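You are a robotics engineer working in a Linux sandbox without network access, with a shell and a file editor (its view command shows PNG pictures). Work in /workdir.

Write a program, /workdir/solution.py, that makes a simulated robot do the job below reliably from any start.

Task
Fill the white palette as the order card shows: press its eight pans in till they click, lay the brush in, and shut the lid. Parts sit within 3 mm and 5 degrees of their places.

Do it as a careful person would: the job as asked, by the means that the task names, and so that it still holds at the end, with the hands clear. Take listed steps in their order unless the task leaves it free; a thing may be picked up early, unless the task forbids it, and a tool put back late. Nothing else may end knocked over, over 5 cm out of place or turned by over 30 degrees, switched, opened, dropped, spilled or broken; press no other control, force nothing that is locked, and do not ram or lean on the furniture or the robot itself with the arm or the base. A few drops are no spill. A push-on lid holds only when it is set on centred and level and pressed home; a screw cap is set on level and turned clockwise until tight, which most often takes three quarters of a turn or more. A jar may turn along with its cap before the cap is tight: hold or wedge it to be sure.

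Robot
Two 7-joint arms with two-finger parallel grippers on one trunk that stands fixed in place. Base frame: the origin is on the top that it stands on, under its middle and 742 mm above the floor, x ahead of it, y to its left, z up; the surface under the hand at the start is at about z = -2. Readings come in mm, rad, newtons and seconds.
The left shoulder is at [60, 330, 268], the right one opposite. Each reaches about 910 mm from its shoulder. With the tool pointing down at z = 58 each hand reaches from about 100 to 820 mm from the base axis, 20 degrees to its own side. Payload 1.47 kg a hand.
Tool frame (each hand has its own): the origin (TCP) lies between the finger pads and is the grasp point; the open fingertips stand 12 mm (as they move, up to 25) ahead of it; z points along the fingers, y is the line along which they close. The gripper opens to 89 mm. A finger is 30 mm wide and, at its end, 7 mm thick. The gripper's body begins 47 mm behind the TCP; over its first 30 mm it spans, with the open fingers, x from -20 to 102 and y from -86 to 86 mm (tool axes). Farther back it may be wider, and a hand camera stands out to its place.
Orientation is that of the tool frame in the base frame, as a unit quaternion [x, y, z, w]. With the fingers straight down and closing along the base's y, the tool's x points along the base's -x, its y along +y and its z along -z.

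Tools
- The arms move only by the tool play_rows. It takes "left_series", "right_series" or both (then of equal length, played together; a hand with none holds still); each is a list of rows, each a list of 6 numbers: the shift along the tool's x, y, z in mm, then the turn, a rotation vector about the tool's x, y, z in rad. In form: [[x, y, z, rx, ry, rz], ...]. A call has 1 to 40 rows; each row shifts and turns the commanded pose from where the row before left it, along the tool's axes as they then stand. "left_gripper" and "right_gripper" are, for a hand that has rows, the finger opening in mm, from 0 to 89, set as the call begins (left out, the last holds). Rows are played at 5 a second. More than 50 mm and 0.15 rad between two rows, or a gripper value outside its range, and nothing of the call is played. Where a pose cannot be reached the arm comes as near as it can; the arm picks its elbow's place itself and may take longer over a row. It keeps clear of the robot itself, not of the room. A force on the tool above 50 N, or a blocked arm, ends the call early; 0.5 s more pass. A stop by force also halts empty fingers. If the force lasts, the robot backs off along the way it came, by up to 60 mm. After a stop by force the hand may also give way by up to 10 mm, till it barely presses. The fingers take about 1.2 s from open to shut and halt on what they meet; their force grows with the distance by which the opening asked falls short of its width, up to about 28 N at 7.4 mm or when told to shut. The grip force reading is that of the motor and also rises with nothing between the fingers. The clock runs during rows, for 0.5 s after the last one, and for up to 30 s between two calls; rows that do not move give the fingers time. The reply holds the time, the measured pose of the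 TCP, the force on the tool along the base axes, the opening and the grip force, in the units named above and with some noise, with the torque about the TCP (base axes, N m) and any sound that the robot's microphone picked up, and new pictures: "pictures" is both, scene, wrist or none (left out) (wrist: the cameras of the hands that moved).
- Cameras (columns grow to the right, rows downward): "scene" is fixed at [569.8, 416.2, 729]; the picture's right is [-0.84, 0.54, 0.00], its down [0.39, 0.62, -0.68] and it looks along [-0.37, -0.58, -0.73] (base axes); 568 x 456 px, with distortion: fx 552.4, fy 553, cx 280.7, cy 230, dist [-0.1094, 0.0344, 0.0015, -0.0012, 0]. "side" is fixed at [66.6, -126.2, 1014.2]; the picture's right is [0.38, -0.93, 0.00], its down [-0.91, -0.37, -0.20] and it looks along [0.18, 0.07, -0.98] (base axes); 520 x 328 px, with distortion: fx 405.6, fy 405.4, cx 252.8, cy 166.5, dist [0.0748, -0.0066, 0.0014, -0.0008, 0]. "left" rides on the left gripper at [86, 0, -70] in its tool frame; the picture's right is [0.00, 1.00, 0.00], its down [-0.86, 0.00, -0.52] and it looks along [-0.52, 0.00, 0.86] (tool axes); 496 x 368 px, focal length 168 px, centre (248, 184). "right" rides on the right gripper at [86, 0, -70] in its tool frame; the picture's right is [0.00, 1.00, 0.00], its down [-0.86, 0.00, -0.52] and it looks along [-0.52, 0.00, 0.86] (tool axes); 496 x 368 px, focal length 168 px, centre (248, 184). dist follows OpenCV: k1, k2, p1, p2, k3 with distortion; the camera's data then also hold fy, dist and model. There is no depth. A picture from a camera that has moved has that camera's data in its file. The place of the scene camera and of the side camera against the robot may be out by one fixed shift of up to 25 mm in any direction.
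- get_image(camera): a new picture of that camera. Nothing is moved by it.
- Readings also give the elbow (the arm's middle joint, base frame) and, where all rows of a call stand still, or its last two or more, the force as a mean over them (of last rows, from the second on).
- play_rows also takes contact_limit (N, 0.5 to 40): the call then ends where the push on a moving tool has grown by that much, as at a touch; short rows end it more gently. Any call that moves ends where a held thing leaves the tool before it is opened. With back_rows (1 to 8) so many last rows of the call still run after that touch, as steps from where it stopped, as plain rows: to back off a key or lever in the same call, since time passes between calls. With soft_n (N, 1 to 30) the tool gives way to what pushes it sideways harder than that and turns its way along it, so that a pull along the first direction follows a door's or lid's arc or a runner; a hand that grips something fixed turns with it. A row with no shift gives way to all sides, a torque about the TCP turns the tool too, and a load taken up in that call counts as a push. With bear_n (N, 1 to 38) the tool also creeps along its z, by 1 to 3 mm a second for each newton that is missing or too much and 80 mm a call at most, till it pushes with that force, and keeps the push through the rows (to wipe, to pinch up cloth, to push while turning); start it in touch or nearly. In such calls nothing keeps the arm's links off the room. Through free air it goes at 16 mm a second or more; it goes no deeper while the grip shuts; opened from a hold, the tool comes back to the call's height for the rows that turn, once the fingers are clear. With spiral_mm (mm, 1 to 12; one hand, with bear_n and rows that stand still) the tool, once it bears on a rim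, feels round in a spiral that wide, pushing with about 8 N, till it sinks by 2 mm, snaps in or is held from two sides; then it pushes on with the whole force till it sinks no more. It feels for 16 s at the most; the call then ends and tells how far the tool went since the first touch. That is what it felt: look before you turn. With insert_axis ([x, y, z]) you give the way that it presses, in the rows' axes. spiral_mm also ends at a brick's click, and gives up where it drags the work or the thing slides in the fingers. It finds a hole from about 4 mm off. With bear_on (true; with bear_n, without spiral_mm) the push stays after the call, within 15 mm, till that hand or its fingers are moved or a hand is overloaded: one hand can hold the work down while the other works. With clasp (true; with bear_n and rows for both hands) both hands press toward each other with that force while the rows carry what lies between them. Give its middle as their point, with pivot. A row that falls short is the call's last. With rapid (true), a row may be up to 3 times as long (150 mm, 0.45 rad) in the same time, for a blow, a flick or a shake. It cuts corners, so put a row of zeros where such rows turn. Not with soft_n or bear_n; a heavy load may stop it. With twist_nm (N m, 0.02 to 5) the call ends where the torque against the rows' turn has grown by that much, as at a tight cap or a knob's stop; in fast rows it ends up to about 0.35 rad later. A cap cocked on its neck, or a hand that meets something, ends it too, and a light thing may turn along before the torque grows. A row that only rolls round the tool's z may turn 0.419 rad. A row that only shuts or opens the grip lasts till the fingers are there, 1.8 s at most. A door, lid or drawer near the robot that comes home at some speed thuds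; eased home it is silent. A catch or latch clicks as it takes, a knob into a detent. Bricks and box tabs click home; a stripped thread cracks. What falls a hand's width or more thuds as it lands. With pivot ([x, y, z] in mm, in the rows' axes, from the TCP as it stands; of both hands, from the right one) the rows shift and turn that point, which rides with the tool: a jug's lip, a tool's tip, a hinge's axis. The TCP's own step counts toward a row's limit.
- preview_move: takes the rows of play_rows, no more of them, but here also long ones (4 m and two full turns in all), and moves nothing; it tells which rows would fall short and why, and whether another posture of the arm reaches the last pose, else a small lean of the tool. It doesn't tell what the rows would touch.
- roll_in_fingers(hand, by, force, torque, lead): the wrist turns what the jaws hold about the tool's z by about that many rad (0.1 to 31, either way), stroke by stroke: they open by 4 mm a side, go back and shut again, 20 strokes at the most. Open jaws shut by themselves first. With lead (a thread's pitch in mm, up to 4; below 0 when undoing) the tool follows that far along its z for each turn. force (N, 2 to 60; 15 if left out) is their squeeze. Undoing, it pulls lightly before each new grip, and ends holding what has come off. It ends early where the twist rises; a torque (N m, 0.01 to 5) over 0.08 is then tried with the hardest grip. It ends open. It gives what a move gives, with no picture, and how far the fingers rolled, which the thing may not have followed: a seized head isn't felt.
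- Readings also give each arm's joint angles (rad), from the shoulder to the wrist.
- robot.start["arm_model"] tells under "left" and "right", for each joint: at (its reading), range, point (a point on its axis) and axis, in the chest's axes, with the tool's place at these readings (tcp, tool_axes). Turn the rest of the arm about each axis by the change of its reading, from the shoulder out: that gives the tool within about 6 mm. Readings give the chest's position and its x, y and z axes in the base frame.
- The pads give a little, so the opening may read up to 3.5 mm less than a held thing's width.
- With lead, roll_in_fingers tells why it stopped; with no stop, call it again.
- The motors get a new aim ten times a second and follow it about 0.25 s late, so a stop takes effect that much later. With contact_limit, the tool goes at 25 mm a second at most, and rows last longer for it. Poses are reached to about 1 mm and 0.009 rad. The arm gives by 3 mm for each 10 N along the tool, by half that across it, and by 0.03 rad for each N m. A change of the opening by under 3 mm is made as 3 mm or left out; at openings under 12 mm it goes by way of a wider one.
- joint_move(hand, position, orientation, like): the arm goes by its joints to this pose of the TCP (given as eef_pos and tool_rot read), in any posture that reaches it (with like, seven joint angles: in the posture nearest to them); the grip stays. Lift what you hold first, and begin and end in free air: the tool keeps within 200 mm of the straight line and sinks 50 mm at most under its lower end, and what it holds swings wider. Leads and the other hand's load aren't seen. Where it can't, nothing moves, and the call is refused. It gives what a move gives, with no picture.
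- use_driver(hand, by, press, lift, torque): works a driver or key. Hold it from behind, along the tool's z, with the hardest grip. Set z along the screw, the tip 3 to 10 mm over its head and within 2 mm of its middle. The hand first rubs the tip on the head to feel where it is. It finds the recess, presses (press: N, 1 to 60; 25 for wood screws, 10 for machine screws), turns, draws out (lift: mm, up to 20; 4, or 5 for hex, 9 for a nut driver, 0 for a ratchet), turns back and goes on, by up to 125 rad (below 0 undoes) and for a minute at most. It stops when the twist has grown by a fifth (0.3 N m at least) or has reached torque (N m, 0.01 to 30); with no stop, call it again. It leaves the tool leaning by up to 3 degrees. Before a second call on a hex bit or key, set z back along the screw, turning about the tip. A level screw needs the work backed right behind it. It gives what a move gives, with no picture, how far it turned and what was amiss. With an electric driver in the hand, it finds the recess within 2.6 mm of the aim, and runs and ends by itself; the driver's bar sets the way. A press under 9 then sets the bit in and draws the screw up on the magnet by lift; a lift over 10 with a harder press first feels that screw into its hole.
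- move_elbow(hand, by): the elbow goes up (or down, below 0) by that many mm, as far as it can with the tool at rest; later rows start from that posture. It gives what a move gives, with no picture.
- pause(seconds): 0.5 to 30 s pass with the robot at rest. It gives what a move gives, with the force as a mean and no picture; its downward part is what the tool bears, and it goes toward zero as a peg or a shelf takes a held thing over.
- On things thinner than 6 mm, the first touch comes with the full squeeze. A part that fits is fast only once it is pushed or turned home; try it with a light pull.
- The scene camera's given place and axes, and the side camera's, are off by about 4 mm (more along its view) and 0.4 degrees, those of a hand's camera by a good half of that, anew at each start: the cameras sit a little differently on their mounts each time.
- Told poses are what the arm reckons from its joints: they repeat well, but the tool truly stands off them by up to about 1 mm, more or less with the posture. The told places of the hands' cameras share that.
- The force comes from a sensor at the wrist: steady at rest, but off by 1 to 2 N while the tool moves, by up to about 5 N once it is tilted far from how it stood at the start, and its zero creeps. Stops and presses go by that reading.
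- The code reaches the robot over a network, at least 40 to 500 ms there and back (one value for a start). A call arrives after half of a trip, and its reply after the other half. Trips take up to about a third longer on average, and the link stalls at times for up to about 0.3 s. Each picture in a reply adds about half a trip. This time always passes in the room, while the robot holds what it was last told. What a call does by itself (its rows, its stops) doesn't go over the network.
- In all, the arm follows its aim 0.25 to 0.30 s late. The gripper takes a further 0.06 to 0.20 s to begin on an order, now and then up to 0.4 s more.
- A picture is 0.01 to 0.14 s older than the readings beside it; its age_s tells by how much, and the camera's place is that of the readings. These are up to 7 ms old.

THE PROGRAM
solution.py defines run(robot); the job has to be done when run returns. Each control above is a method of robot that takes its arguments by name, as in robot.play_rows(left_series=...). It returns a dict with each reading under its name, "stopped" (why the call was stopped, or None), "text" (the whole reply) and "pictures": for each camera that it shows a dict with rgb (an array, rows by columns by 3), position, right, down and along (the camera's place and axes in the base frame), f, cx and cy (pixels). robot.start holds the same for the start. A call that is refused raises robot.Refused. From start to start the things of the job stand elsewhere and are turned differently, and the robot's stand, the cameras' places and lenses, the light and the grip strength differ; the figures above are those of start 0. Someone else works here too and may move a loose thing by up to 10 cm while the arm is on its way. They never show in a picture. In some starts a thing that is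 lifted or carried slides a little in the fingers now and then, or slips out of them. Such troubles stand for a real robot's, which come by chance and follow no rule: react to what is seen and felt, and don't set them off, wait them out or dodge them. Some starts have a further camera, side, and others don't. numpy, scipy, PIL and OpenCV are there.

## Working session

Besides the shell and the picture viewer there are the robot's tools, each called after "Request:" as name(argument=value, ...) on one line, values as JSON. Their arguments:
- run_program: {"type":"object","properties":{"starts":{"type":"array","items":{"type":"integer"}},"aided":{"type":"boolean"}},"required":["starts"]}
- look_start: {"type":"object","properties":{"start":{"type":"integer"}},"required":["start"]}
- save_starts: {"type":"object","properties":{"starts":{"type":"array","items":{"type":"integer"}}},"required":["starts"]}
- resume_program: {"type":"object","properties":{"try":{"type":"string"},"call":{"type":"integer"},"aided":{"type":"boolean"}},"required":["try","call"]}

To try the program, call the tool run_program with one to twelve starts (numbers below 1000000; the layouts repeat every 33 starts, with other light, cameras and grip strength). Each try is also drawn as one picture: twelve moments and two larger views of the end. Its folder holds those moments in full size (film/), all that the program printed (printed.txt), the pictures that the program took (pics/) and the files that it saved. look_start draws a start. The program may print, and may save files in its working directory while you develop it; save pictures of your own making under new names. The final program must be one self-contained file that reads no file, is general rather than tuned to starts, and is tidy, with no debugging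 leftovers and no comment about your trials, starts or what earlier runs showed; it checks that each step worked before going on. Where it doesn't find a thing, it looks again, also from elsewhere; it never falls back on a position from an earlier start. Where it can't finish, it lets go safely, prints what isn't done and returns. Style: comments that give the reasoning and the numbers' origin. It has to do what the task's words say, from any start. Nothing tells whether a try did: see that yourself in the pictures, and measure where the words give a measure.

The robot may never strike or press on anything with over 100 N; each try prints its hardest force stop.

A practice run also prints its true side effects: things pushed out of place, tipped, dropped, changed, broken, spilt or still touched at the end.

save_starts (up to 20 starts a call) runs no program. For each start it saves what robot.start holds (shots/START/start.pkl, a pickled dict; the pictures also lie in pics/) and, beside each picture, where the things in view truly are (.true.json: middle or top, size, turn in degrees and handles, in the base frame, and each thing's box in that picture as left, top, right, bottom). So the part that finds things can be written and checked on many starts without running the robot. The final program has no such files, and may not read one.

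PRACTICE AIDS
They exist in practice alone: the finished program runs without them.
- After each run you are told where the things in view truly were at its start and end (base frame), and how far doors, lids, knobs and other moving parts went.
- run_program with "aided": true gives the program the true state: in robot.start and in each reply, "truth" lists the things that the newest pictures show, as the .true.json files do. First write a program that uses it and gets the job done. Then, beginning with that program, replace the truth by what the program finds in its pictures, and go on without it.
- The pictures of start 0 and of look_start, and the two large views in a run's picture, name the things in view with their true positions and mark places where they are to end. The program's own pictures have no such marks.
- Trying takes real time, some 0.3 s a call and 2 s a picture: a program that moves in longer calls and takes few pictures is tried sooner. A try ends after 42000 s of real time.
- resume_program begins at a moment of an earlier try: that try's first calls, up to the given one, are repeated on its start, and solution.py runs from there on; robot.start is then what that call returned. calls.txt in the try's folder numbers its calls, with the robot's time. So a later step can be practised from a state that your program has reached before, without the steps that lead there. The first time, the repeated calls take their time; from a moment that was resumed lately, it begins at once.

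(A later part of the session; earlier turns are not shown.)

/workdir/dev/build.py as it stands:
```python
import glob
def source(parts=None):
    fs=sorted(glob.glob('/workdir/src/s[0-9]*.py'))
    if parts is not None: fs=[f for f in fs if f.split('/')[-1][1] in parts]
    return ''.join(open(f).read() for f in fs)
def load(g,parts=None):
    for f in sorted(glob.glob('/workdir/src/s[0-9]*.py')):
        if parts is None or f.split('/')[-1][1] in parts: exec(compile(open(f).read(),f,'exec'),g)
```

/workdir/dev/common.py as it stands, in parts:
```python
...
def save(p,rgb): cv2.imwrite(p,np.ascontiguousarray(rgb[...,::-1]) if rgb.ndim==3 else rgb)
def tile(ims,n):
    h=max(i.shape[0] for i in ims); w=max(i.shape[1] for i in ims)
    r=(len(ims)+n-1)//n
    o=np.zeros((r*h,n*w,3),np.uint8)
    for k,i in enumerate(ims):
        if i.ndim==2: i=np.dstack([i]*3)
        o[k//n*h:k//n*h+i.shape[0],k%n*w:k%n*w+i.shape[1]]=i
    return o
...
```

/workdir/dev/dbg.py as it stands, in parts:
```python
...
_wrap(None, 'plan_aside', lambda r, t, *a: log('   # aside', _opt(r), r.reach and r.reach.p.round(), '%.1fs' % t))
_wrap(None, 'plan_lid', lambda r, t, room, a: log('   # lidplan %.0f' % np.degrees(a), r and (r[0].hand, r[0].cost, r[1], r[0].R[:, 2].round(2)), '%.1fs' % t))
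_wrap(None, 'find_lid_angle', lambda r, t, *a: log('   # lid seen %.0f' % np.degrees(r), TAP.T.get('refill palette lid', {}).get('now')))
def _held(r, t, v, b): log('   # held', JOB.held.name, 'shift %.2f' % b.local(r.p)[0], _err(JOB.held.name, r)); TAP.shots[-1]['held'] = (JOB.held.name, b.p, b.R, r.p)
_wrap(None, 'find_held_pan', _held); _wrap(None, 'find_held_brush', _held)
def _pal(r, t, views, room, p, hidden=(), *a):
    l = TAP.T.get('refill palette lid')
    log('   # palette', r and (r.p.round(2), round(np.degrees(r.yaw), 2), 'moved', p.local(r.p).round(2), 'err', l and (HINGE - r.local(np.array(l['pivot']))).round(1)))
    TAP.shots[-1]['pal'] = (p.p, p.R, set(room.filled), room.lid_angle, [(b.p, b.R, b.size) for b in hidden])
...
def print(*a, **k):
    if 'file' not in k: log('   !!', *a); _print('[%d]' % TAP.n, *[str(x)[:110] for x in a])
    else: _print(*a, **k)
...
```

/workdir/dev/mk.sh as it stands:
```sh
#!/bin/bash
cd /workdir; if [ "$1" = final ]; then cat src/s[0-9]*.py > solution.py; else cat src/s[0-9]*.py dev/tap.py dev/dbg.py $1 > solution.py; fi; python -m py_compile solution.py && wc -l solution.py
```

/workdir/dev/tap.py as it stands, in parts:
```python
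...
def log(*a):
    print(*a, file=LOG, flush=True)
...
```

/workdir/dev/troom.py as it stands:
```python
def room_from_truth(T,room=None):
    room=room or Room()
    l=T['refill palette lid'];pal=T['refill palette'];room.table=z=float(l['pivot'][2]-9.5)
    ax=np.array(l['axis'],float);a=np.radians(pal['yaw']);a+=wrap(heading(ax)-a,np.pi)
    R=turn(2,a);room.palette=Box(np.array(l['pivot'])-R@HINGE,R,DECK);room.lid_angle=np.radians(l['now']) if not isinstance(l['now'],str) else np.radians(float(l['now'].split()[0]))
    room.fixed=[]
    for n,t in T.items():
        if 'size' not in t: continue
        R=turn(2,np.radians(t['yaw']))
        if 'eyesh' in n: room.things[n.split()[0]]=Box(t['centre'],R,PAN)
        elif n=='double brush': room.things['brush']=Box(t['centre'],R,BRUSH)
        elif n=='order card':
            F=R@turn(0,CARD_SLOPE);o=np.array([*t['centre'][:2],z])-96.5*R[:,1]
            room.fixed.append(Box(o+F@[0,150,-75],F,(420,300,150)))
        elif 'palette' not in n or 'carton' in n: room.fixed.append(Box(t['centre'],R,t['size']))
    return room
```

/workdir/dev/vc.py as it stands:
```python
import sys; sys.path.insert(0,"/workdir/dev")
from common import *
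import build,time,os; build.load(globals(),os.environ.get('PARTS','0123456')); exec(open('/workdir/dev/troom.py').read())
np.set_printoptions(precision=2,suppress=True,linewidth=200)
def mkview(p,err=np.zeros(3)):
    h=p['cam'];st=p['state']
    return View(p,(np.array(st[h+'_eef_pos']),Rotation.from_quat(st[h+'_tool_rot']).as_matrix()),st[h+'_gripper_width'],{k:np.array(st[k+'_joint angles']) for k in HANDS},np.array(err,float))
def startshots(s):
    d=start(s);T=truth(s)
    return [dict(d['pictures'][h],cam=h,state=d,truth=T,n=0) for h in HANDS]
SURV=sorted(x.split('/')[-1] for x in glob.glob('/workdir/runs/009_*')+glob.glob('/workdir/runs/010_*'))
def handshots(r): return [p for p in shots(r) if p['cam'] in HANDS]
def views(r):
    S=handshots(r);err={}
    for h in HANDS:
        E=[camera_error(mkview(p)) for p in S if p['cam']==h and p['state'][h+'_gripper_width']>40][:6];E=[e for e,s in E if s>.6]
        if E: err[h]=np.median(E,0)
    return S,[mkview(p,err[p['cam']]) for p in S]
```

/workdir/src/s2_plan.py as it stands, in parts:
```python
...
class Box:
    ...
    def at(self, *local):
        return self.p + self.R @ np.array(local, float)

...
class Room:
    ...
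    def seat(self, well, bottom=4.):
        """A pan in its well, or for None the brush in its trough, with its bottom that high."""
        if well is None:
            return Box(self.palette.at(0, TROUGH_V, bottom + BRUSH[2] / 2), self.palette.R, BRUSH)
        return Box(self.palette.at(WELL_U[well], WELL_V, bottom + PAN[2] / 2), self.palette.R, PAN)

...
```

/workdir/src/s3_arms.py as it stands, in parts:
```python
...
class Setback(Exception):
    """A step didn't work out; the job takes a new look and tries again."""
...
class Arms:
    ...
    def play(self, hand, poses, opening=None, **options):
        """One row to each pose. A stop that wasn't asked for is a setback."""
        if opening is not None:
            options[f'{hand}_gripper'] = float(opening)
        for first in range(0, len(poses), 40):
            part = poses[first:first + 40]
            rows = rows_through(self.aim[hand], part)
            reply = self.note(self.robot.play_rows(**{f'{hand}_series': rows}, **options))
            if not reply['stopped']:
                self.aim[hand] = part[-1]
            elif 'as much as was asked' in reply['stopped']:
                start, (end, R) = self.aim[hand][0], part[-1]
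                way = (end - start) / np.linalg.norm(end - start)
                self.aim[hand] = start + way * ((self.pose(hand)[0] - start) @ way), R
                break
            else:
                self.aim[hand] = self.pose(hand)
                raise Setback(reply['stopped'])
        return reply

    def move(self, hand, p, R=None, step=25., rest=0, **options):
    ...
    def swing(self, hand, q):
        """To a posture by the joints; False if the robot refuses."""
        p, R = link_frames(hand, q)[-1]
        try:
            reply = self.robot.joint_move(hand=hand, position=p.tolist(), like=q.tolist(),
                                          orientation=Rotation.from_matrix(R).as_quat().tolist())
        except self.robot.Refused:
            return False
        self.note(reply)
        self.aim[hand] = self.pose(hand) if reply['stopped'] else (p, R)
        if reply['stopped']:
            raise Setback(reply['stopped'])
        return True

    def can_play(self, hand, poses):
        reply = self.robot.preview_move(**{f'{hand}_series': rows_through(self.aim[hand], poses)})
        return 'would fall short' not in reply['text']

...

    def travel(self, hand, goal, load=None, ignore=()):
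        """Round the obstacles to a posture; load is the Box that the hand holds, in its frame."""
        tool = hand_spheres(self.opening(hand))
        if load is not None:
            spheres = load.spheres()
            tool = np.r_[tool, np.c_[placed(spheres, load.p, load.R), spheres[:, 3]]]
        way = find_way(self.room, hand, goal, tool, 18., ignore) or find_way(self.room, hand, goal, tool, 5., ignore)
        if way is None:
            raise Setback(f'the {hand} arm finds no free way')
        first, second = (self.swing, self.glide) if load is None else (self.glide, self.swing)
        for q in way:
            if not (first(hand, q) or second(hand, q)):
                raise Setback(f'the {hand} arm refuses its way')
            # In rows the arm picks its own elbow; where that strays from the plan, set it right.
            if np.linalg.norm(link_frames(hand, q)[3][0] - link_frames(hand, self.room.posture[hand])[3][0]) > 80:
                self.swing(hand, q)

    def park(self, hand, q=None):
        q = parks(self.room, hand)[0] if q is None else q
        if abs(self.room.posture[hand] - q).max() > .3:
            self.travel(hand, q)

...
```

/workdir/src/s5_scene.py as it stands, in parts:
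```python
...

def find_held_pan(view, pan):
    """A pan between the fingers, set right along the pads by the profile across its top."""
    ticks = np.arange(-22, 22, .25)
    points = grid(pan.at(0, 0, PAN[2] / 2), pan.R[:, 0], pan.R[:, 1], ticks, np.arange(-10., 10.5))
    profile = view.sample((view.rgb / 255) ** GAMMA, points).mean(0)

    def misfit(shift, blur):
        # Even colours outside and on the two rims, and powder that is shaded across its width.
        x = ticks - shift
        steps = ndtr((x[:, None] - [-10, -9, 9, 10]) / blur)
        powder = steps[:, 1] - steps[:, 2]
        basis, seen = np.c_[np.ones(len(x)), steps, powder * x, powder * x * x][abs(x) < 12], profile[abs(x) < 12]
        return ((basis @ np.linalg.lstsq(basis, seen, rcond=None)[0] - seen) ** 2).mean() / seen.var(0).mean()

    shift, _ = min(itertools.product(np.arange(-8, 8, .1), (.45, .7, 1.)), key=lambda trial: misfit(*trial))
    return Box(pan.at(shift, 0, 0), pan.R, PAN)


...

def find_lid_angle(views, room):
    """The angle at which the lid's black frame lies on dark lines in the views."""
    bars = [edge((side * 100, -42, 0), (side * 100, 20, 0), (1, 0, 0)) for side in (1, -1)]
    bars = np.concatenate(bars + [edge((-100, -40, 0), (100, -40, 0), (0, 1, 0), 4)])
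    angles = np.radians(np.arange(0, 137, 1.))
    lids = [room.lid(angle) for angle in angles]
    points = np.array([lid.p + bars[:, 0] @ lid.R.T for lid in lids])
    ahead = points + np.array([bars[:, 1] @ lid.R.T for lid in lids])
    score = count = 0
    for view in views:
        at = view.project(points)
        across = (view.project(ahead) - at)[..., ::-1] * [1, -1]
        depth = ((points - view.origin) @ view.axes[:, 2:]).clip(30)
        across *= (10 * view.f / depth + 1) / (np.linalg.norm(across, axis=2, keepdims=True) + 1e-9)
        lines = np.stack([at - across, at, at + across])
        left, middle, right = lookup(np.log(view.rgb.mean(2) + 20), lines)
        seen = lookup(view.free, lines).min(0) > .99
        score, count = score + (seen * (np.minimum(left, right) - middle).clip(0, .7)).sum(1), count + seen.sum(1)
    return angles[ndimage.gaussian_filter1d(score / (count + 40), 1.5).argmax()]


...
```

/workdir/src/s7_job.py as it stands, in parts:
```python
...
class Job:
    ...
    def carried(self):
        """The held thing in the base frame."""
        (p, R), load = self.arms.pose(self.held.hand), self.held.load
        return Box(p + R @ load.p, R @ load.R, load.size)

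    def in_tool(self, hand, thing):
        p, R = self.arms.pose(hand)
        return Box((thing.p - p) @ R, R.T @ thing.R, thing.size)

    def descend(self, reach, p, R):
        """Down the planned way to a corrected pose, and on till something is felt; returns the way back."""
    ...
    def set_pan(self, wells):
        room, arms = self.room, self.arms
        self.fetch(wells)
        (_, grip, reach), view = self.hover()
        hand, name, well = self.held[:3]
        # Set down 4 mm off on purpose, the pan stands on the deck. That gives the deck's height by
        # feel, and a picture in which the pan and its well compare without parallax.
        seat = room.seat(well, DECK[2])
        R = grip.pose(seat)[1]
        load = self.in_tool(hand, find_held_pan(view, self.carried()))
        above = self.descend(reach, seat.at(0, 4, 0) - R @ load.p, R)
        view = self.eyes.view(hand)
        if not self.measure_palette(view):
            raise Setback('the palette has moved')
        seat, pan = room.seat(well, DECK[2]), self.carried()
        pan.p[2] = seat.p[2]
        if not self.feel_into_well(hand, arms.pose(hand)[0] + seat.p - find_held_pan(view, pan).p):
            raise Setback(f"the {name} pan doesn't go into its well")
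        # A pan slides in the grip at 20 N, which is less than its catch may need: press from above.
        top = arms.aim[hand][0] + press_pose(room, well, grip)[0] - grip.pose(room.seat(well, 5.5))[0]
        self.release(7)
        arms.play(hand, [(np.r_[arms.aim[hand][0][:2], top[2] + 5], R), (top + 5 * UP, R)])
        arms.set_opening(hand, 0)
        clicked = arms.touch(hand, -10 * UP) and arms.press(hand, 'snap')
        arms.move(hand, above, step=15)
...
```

View /workdir/runs/012_start0/film.png

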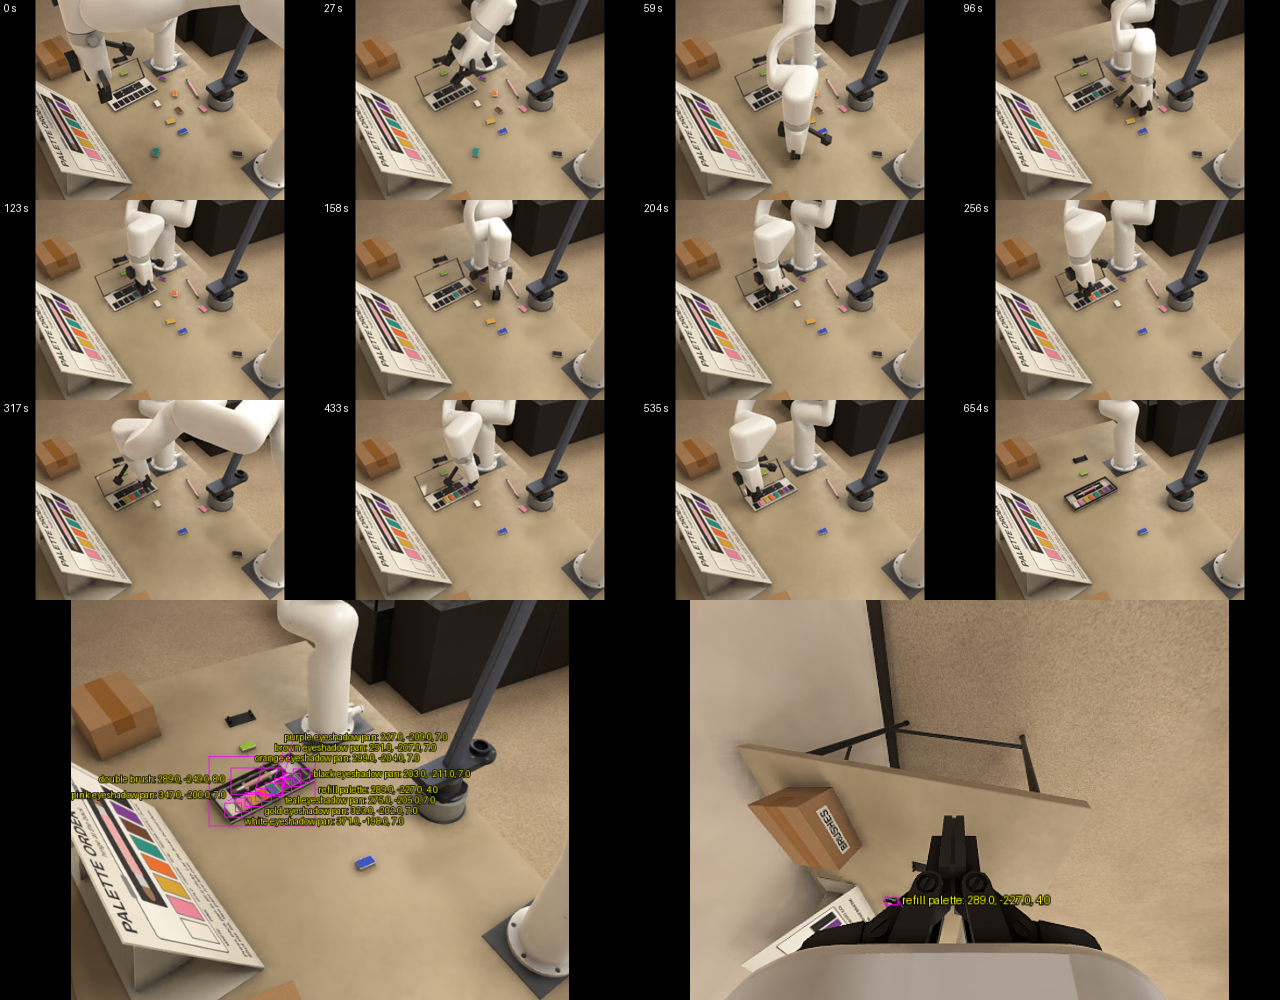

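```bash
cd /workdir; cp -r src tmp/src_012; L=runs/012_start0/log.txt; sed -n '22,84p' $L | cut -c1-170; grep -E "# feel|REFUSED|short|# lid|on deck" $L | cut -c1-330
```

```text
   # palette (array([ 287.31, -226.99,   -1.56]), np.float64(-175.89), 'moved', array([ 0.07, -0.52,  3.44]), 'err', array([ 1.2, -1.2, -0.1]))
   # lid seen 126 125.8
   # notice brush:2:2 stand:2:2 white:2:3 pink:2:2 gold:2:1 orange:2:0 teal:2:1 brown:2:0 purple:2:1 black:2:2 blue:2:2 green:1:2
   # plan white c0.00 r q0 t0.00 s-4 final open48 lid 126 0.2s
   # plan pink c3.20 r q0 t-0.62 s0 ASIDE open48 lid 126 0.7s
   # plan gold c0.00 r q0 t0.00 s4 final open48 lid 126 0.2s
   # plan orange c0.30 l q0 t0.00 s-4 final open48 lid 126 0.3s
   # plan teal c0.00 r q0 t0.00 s-4 final open48 lid 126 0.2s
   # plan brown c0.00 r q0 t0.00 s4 final open48 lid 126 0.2s
   # plan purple c0.73 l q0 t0.00 s-4 final open48 lid 126 0.4s
   # plan black c0.54 r q2 t-0.25 s0 final open48 lid 126 0.4s
22 45.5 set_pan/fetch/pick/approach/set_opening r [199.8, -520.5, 249.8] F [0.4, 0.2, -0.1] w 48.4
23 48.8 set_pan/fetch/pick/approach/travel/swing r [345.7, 69.4, 65.6] F [0.4, 0.0, 0.0] w 48.4 [ 0.91  0.31  0.04  2.15 -0.02  0.68 -1.43]
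24 set_pan/fetch/pick get_image r
25 50.4 set_pan/fetch/pick/descend r [345.7, 67.9, 65.8] F [0.2, -0.1, 0.1] w 48.4
26 53.0 set_pan/fetch/pick/descend/touch r [345.8, 67.9, 32.1] F [0.3, 0.1, 0.0] w 48.4
27 55.5 set_pan/fetch/pick/descend/touch r [345.9, 67.7, 21.8] F [0.5, 0.1, 0.5] w 48.4 TOUCH
28 56.5 set_pan/fetch/pick r [345.6, 67.6, 26.2] F [0.3, 0.1, 0.0] w 48.4
29 58.6 set_pan/fetch/pick/set_opening r [345.6, 67.5, 26.0] F [0.3, 0.0, 0.1] w 34.1
30 60.2 set_pan/fetch/pick r [345.3, 68.1, 66.1] F [0.5, 0.0, -0.1] w 34.1
31 set_pan/hover/approach/travel/glide/can_play preview_move r
32 63.5 set_pan/hover/approach/travel/glide r [269.8, -206.0, 71.5] F [0.4, 0.0, -0.1] w 34.1 [ 0.65 -0.51 -0.14  3.02 -0.12  0.64 -2.59]
33 set_pan/hover get_image r
   # palette (array([ 288.36, -228.09,   -1.69]), np.float64(-175.73), 'moved', array([-0.96,  1.17, -0.13]), 'err', array([ 0.1, -0.1, -0.2]))
   # held teal shift 0.90 [ 273. -206.   49.] err [ 0.3 -0.1  0.1] -1deg tilt 0
34 65.2 set_pan/descend r [272.7, -210.9, 73.7] F [0.4, 0.1, 0.3] w 34.1
35 67.7 set_pan/descend/touch r [272.2, -211.3, 38.7] F [0.4, 0.0, 0.0] w 34.1
36 69.6 set_pan/descend/touch r [272.2, -210.6, 34.8] F [0.1, 0.1, 0.4] w 34.1 TOUCH
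37 set_pan get_image r
   # palette (array([ 288.24, -227.92,   -1.46]), np.float64(-175.73), 'moved', array([ 0.1 , -0.18,  0.23]), 'err', array([ 0.2, -0.2,  0. ]))
   # held teal shift 0.90 [ 275. -210.   12.] err [ 0.9 -0.7 -0.5] -0deg tilt 0
38 71.6 set_pan/feel_into_well r [272.2, -206.6, 37.2] F [0.5, 0.0, 0.2] w 34.1
39 73.9 set_pan/feel_into_well/touch r [271.7, -206.9, 32.3] F [0.2, 0.0, 0.2] w 34.1 TOUCH
   # feel teal True tries 1 at tool xyz [ 0.03 -0.34  2.5 ] target [ 271.7  -206.56   34.8 ]
40 75.3 set_pan/release/set_opening r [271.7, -206.9, 32.2] F [0.3, 0.1, 0.1] w 40.9
41 76.5 set_pan r [271.7, -207.2, 44.1] F [0.3, 0.1, -0.2] w 40.9
42 78.0 set_pan/set_opening r [271.7, -207.1, 44.0] F [0.3, 0.1, -0.1] w 0.0
43 80.0 set_pan/touch r [272.3, -206.7, 38.4] F [0.4, 0.1, 0.0] w 0.0 TOUCH
44 81.4 set_pan/press r [273.1, -206.1, 37.0] F [-0.3, -2.1, 8.4] w 0.0 heard: snap
45 82.6 set_pan/press r [271.8, -206.3, 39.8] F [0.4, 0.1, -0.4] w 0.0
46 83.9 set_pan r [272.3, -211.7, 73.2] F [0.3, 0.0, -0.1] w 0.0
   # plan orange c0.30 l q0 t0.00 s4 final open48 lid 126 0.2s
   # plan brown c0.00 r q0 t0.00 s-4 final open48 lid 126 0.2s
47 89.5 set_pan/fetch/pick/approach/travel/swing r [176.3, -46.7, 65.6] F [0.4, 0.0, -0.1] w 0.0 [ 1.18 -0.22 -0.    2.82 -0.    0.55  1.18]
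48 91.3 set_pan/fetch/pick/approach/set_opening r [176.3, -46.7, 65.6] F [0.4, -0.1, -0.1] w 48.0
49 set_pan/fetch/pick get_image r
50 93.0 set_pan/fetch/pick/descend r [177.6, -44.9, 66.1] F [0.5, -0.1, -0.1] w 48.0
51 95.5 set_pan/fetch/pick/descend/touch r [177.4, -45.1, 32.2] F [0.3, 0.0, 0.0] w 48.0
52 98.2 set_pan/fetch/pick/descend/touch r [177.4, -44.8, 21.8] F [0.0, -0.9, 2.4] w 48.0 TOUCH
53 99.2 set_pan/fetch/pick r [177.3, -45.0, 26.3] F [0.4, 0.1, -0.1] w 48.0
54 101.3 set_pan/fetch/pick/set_opening r [177.2, -45.2, 26.4] F [0.6, -0.1, -0.1] w 34.1
55 102.9 set_pan/fetch/pick r [177.6, -45.3, 66.8] F [0.4, 0.0, -0.2] w 34.1
56 set_pan/hover/approach/travel/glide/can_play preview_move r
57 109.6 set_pan/hover/approach/travel/glide r [246.4, -208.5, 71.7] F [0.4, 0.0, -0.1] w 34.1 [ 1.2  -0.8  -0.84  3.04 -0.78  0.87 -2.11]
58 111.5 set_pan/hover/approach/travel/swing r [246.5, -208.6, 71.2] F [0.5, -0.1, 0.0] w 34.1 [ 0.6  -0.62 -0.03  3.09 -0.02  0.68 -2.62]
59 set_pan/hover get_image r
   # palette (array([ 288.41, -228.23,   -1.3 ]), np.float64(-175.78), 'moved', array([-0.15,  0.32,  0.16]), 'err', array([0.1, 0.1, 0.2]))
   # held brown shift 0.20 [ 250. -208.   48.] err [ 0.8  0.3 -0.6] -1deg tilt 0
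60 113.1 set_pan/descend r [246.7, -212.8, 73.9] F [0.5, 0.2, -0.2] w 34.1
61 115.7 set_pan/descend/touch r [247.2, -212.6, 40.2] F [0.3, 0.0, -0.2] w 34.1
62 117.7 set_pan/descend/touch r [247.5, -213.0, 35.1] F [0.4, -0.1, 0.5] w 34.1 TOUCH
63 set_pan get_image r
   # palette (array([ 288.76, -227.82,   -1.43]), np.float64(-175.67), 'moved', array([-0.38, -0.38, -0.12]), 'err', array([-0.3, -0.3,  0.1]))
   # lid seen 126 125.8
   # feel teal True tries 1 at tool xyz [ 0.03 -0.34  2.5 ] target [ 271.7  -206.56   34.8 ]
   # feel brown True tries 3 at tool xyz [ 0.49 -0.2   2.6 ] target [ 246.87 -208.47   35.1 ]
   # feel orange True tries 12 at tool xyz [-1.49  0.69  1.89] target [ 299.56 -204.49   35.19]
   # feel gold True tries 2 at tool xyz [0.76 0.   2.1 ] target [ 325.76 -201.44   35.4 ]
   REFUSED set_pan/fetch/pick/approach/travel/swing joint_move left it found no way there; nothing moved
166 an/fetch/pick/approach/travel/glide/can_play preview_move l left hand would fall short: row 18 (row 18: the arm would meet the robot's body; short by 5.0 mm and 0.0 rad; no clear posture reaches the last pose from here; it does with the tool turned by [-0.227,
   # feel purple True tries 9 at tool xyz [-1.12 -0.33  1.51] target [ 229.45 -209.34   37.31]
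   # feel black True tries 1 at tool xyz [-0.19 -0.25  2.7 ] target [ 206.01 -210.44   37.8 ]
   # feel pink True tries 1 at tool xyz [ 0.42 -0.21  2.1 ] target [ 351.2  -199.56   34.9 ]
   # feel white True tries 1 at tool xyz [ 1.02 -0.27  1.8 ] target [ 375.09 -197.76   35.  ]
   # on deck brush ('[ 290. -248.    9.] err [0.6 0.9 0.8] 0deg tilt 5', array([ 0.3, 21.5, 10. ]))
   # lidplan 6 ('right', np.float64(0.328133230453592), 0, array([ 0.,  0., -1.])) 0.1s
   # lidplan 6 ('right', np.float64(0.328133230453592), 0, array([ 0.,  0., -1.])) 0.1s
   # lid seen 6 6.4
```

```bash
cd /workdir; L=runs/012_start0/log.txt; grep -A60 "# plan brush" $L | grep -v "palette (" | cut -c1-150 | sed -n '8,50p'; grep -B34 "# feel orange" $L | grep -E "held|touch|palette" | cut -c1-170; cat > tmp/v.py <<'E'
exec(open('/workdir/dev/vc.py').read())
S=handshots('012');last=None
for p in S:
    b=p['truth']['double brush'];l=p['truth']['refill palette lid']['now'];k=(b['centre'],b['tilt'],l)
    if k!=last: print(p['n'],p['tag'],k)
    last=k
B=[p for p in S if 'brush' in p['tag'] or 'lid' in p['tag']]
save('/workdir/tmp/b.png',tile([cv2.resize(p['rgb'][40:300,120:376],None,fx=1.8,fy=1.8,interpolation=cv2.INTER_CUBIC) for p in B[:3]+B[-1:]],4))
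E
python tmp/v.py
```

```text
330 lay_brush/fetch/pick get_image l
331 580.3 lay_brush/fetch/pick/descend l [51.5, -116.3, 66.0] F [-0.6, 1.0, 0.1] w 26.0
332 582.8 lay_brush/fetch/pick/descend/touch l [51.9, -115.8, 31.6] F [-0.4, 0.8, 0.1] w 26.0
333 585.4 lay_brush/fetch/pick/descend/touch l [51.8, -116.4, 23.5] F [-0.8, 0.7, 0.0] w 26.0 TOUCH
334 586.3 lay_brush/fetch/pick l [51.9, -116.1, 26.6] F [-0.7, 0.5, 0.2] w 26.0
335 587.7 lay_brush/fetch/pick/set_opening l [51.9, -116.0, 26.5] F [-0.7, 0.8, 0.2] w 12.1
336 589.3 lay_brush/fetch/pick l [51.8, -115.3, 66.7] F [-1.0, 0.3, 0.2] w 12.1
337 y_brush/hover/approach/travel/glide/can_play preview_move l
338 591.8 lay_brush/hover/approach/travel/glide l [242.8, -173.0, 75.2] F [-0.5, 0.3, -0.4] w 12.1 [ 1.25  0.41 -0.04  1.96  0.02  0.76 -0.66]
339 y_brush/hover/approach/travel/glide/can_play preview_move l
340 595.1 lay_brush/hover/approach/travel/glide l [289.6, -248.9, 70.9] F [-0.6, 0.7, 0.1] w 12.1 [ 1.07  0.69  0.16  1.53 -0.13  0.92 -1.8 ]
341 lay_brush/hover get_image l
   # held brush shift -1.00 [ 289. -249.   49.] err [ 0.7 -0.1 -0.3] 0deg tilt 0
342 596.6 lay_brush/descend l [291.2, -248.4, 69.1] F [-0.3, 1.0, 0.4] w 12.1
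343 599.2 lay_brush/descend/touch l [291.1, -248.8, 35.2] F [-0.4, 0.7, 0.2] w 12.1
344 601.2 lay_brush/descend/touch l [291.0, -248.8, 30.2] F [-0.5, 0.0, 0.7] w 12.1 TOUCH
345 603.1 lay_brush/release/set_opening l [290.9, -248.6, 30.2] F [-0.6, 0.5, -0.1] w 18.9
346 604.8 lay_brush l [290.5, -248.9, 70.0] F [-0.3, 0.4, 0.0] w 18.9
347 lay_brush get_image l
   # on deck brush ('[ 290. -248.    9.] err [0.6 0.9 0.8] 0deg tilt 5', array([ 0.3, 21.5, 10. ]))
   # lidplan 6 ('right', np.float64(0.328133230453592), 0, array([ 0.,  0., -1.])) 0.1s
   # lidplan 6 ('right', np.float64(0.328133230453592), 0, array([ 0.,  0., -1.])) 0.1s
348 608.6 hut_lid/swing_lid/approach/park/travel/swing l [292.5, 250.5, 101.3] F [-0.6, 1.0, 0.4] w 18.9 [ 0.33 -0.61  0.    2.98  0.    0.78 -0.37]
349 613.1 hut_lid/swing_lid/approach/park/travel/swing l [63.1, 820.0, 238.6] F [-0.2, 0.7, -0.3] w 18.9 [-2.84  0.2   1.25  1.94  0.06  1.14 -0.04]
350 617.0 shut_lid/swing_lid/approach/travel/swing r [298.4, -362.5, 118.4] F [0.8, -0.6, -0.2] w 0.0 [-0.13 -0.69 -0.    2.96 -0.    0.87 -1.78]
351 shut_lid/swing_lid get_image r
352 618.7 shut_lid/swing_lid r [298.7, -362.7, 119.5] F [0.6, -0.7, -0.3] w 0.0
353 621.7 shut_lid/swing_lid/touch r [297.9, -362.7, 79.8] F [0.6, -0.6, -0.1] w 0.0
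354 630.4 shut_lid/swing_lid r [285.9, -208.1, 51.4] F [0.7, -0.9, -0.1] w 0.0
355 632.0 shut_lid/swing_lid r [286.2, -209.2, 92.5] F [0.6, -0.4, -0.1] w 0.0
356 shut_lid/swing_lid get_image r
   # palette None
   # lid seen 6 6.4
357 635.8 shut_lid/approach/travel/swing r [284.9, -187.2, 84.3] F [0.7, -0.9, -0.2] w 0.0 [ 0.58 -0.45 -0.02  2.94 -0.01  0.66 -2.65]
358 636.7 shut_lid/descend r [284.4, -186.7, 84.6] F [0.8, -0.9, -0.2] w 0.0
359 639.3 shut_lid/descend/touch r [284.9, -186.8, 49.8] F [0.6, -0.8, -0.3] w 0.0
360 641.2 shut_lid/descend/touch r [285.3, -186.9, 46.1] F [0.7, -1.2, 0.9] w 0.0 TOUCH
361 642.6 shut_lid/press r [285.6, -186.3, 44.8] F [-2.1, -2.1, 8.3] w 0.0
362 643.9 shut_lid/press r [285.5, -186.3, 44.3] F [-0.9, -3.7, 11.9] w 0.0
363 645.3 shut_lid/press r [285.5, -186.1, 42.4] F [-3.0, 1.1, 11.5] w 0.0 heard: click
364 646.5 shut_lid/press r [284.4, -187.1, 47.9] F [0.5, -0.8, -0.3] w 0.0
365 647.9 shut_lid r [283.8, -187.3, 85.1] F [0.5, -0.9, -0.4] w 0.0
366 649.5 withdraw/park/travel/swing r [314.1, -309.3, 145.1] F [0.4, -0.7, -0.2] w 0.0 [ 0.09 -0.69 -0.02  2.88 -0.    0.95 -2.65]
   # palette (array([ 288.44, -228.08,   -1.48]), np.float64(-175.86), 'moved', array([ 0.33,  0.24, -0.05]), 'err', array([ 0.2, -0. ,  0. ]))
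   # held orange shift -1.20 [ 297. -205.   49.] err [0.5 0.1 1.2] 1deg tilt 0
94 177.6 set_pan/descend/touch r [304.4, -208.3, 40.0] F [0.3, -0.1, 0.0] w 34.1
95 179.5 set_pan/descend/touch r [304.8, -208.3, 35.2] F [0.4, 0.1, 0.5] w 34.1 TOUCH
   # palette (array([ 288.59, -227.89,   -1.63]), np.float64(-175.84), 'moved', array([-0.16, -0.19, -0.14]), 'err', array([-0. , -0.2, -0.1]))
   # held orange shift 3.50 [ 304. -208.   11.] err [ 5.2  0.2 -0.6] 0deg tilt 0
98 183.2 set_pan/feel_into_well/touch r [299.6, -204.7, 35.2] F [0.2, 0.0, 0.4] w 34.1 TOUCH
100 186.4 set_pan/feel_into_well/touch r [299.1, -204.4, 35.1] F [0.1, -0.2, 0.4] w 34.1 TOUCH
102 189.7 set_pan/feel_into_well/touch r [299.8, -203.6, 35.2] F [0.2, -0.1, 0.4] w 34.1 TOUCH
104 192.9 set_pan/feel_into_well/touch r [300.2, -204.6, 35.2] F [0.4, -0.1, 0.2] w 34.1 TOUCH
106 196.2 set_pan/feel_into_well/touch r [298.6, -205.0, 35.1] F [0.4, 0.1, 0.3] w 34.1 TOUCH
108 199.4 set_pan/feel_into_well/touch r [299.1, -203.3, 35.0] F [0.2, -0.2, 0.5] w 34.1 TOUCH
110 203.0 set_pan/feel_into_well/touch r [300.4, -204.4, 34.4] F [0.5, -0.4, 0.6] w 34.1 TOUCH
112 206.3 set_pan/feel_into_well/touch r [299.4, -203.7, 35.0] F [0.3, -0.2, 0.3] w 34.1 TOUCH
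114 209.4 set_pan/feel_into_well/touch r [298.3, -204.2, 35.0] F [0.3, -0.2, 0.3] w 34.1 TOUCH
116 213.0 set_pan/feel_into_well/touch r [300.1, -205.1, 34.4] F [0.7, -0.3, 0.3] w 34.1 TOUCH
118 216.2 set_pan/feel_into_well/touch r [298.6, -205.4, 35.0] F [0.3, -0.5, 0.1] w 34.1 TOUCH
120 219.9 set_pan/feel_into_well/touch r [301.0, -203.7, 33.3] F [0.6, -0.3, 0.0] w 34.1 TOUCH
0  ([52.0, -118.0, 4.0], 0, 125.8)
37 set_pan ([52.0, -118.0, 4.0], 0, 125.9)
49 set_pan/fetch/pick ([52.0, -118.0, 4.0], 0, 126.2)
82 set_pan/fetch/pick ([52.0, -118.0, 4.0], 0, 126.7)
133 set_pan/fetch/pick ([52.0, -118.0, 4.0], 0, 128.0)
146 set_pan ([52.0, -118.0, 4.0], 0, 128.1)
168 set_pan/fetch/pick ([52.0, -118.0, 4.0], 0, 128.5)
219 set_pan/fetch/pick ([52.0, -118.0, 4.0], 0, 129.8)
249 set_pan/fetch/pick ([52.0, -118.0, 4.0], 0, 130.7)
278 set_pan ([52.0, -118.0, 4.0], 0, 130.8)
295 set_pan/fetch/pick ([52.0, -118.0, 4.0], 0, 131.2)
308 set_pan ([52.0, -118.0, 4.0], 0, 131.3)
330 lay_brush/fetch/pick ([52.0, -118.0, 4.0], 0, 131.8)
341 lay_brush/hover ([288.0, -249.0, 49.0], 0, 131.8)
347 lay_brush ([289.0, -249.0, 8.0], 5, 131.8)
356 shut_lid/swing_lid ([289.0, -249.0, 8.0], 5, 6.4)
```

View /workdir/tmp/b.png

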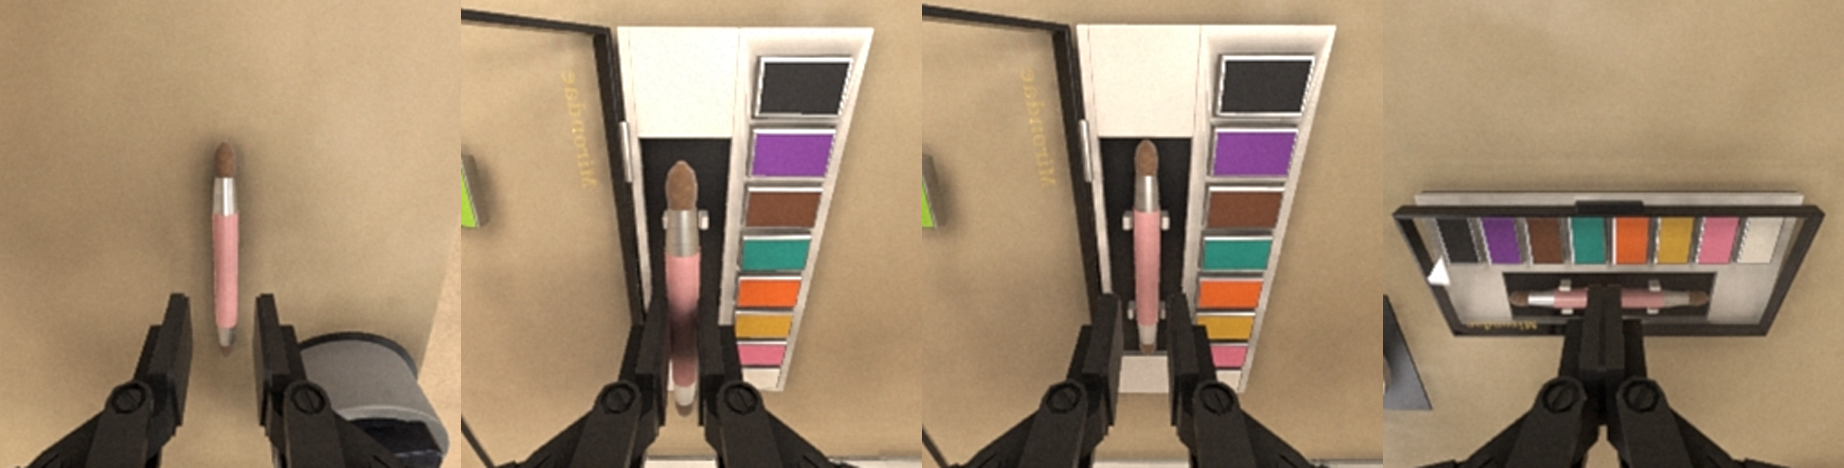

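```bash
cd /workdir; python - <<'E'
p='src/s3_arms.py';s=open(p).read()
a=s.index("    def can_play");b=s.index("    def travel")
s=s[:a]+s[b:]
a=s.index("        first, second = ");b=s.index("\n    def park")
s=s[:a]+"        for q in way:\n            self.swing(hand, q)\n"+s[b:]
s=s.replace('''"""To a posture by the joints; False if the robot refuses."""''','''"""To a posture by the joints."""''').replace("""        except self.robot.Refused:
            return False
""","""        except self.robot.Refused as refusal:
            raise Setback(f'the {hand} arm refuses its way: {refusal}') from refusal
""").replace("""            raise Setback(reply['stopped'])
        return True
""","""            raise Setback(reply['stopped'])
""")
open(p,'w').write(s)
p='src/s5_scene.py';s=open(p).read()
s=s.replace("def find_held_pan(view, pan):","def find_held_pan(view, pan, leeway):").replace("np.arange(-8, 8, .1)","np.arange(-leeway, leeway, .1)")
s=s.replace("def find_lid_angle(views, room):","def find_lid_angle(views, room, leeway=None):").replace("""    angles = np.radians(np.arange(0, 137, 1.))
""","""    angles = np.radians(np.arange(0, 137, 1.))
    if leeway is not None:
        angles = angles[abs(angles - room.lid_angle) < leeway]
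""")
open(p,'w').write(s)
p='src/s7_job.py';s=open(p).read()
s=s.replace("""        load = self.in_tool(hand, find_held_pan(view, self.carried()))
        above = self.descend(reach, seat.at(0, 4, 0) - R @ load.p, R)""","""        self.held = self.held._replace(load=self.in_tool(hand, find_held_pan(view, self.carried(), 6)))
        above = self.descend(reach, seat.at(0, 4, 0) - R @ self.held.load.p, R)""").replace("find_held_pan(view, pan).p","find_held_pan(view, pan, 2).p")
open(p,'w').write(s)
p='dev/dbg.py';s=open(p).read()
s=s.replace("def _held(r, t, v, b):","def _held(r, t, v, b, *a):").replace("round(np.degrees(r.yaw), 2)","float(round(np.degrees(r.yaw), 2))").replace("r[0].cost, r[1]","round(float(r[0].cost),2), r[1]")
s=s.replace("log('   # palette', r and (r.p.round(2),","log('   # palette', *(r and (r.p.round(2),").replace("np.array(l['pivot']))).round(1)))","np.array(l['pivot']))).round(1)) or [None]))")
open(p,'w').write(s)
E
cat > tmp/v.py <<'E'
exec(open('/workdir/dev/vc.py').read())
S,V=views('012');o=[]
for p,v in zip(S,V):
    if p['n']<20: continue
    room=room_from_truth(p['truth']);o.append('%s:%.0f/%.0f'%(p['tag'].split('/')[-1][:5],np.degrees(find_lid_angle([v],room,.25)-room.lid_angle),np.degrees(find_lid_angle([v],room)-room.lid_angle)))
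print(*o)
E
python tmp/v.py; dev/mk.sh
```

```text
tour:0/0 pick:-14/-126 hover:-8/-66 set_p:-14/-65 pick:-14/-126 hover:10/-67 set_p:7/-76 pick:-14/-107 hover:-9/-9 set_p:-14/-79 pick:-14/-128 hover:-9/-9 set_p:-14/-81 pick:-1/-1 hover:-0/-0 set_p:0/0 pick:-14/-130 hover:0/0 set_p:3/3 pick:-14/-131 pick:-14/-131 hover:-2/-2 set_p:2/2 pick:-14/-99 hover:-3/-3 set_p:-0/-0 pick:-14/-125 hover:-13/-12 lay_b:-14/-13 swing:1/1 swing:-1/-1
1864 solution.py
```

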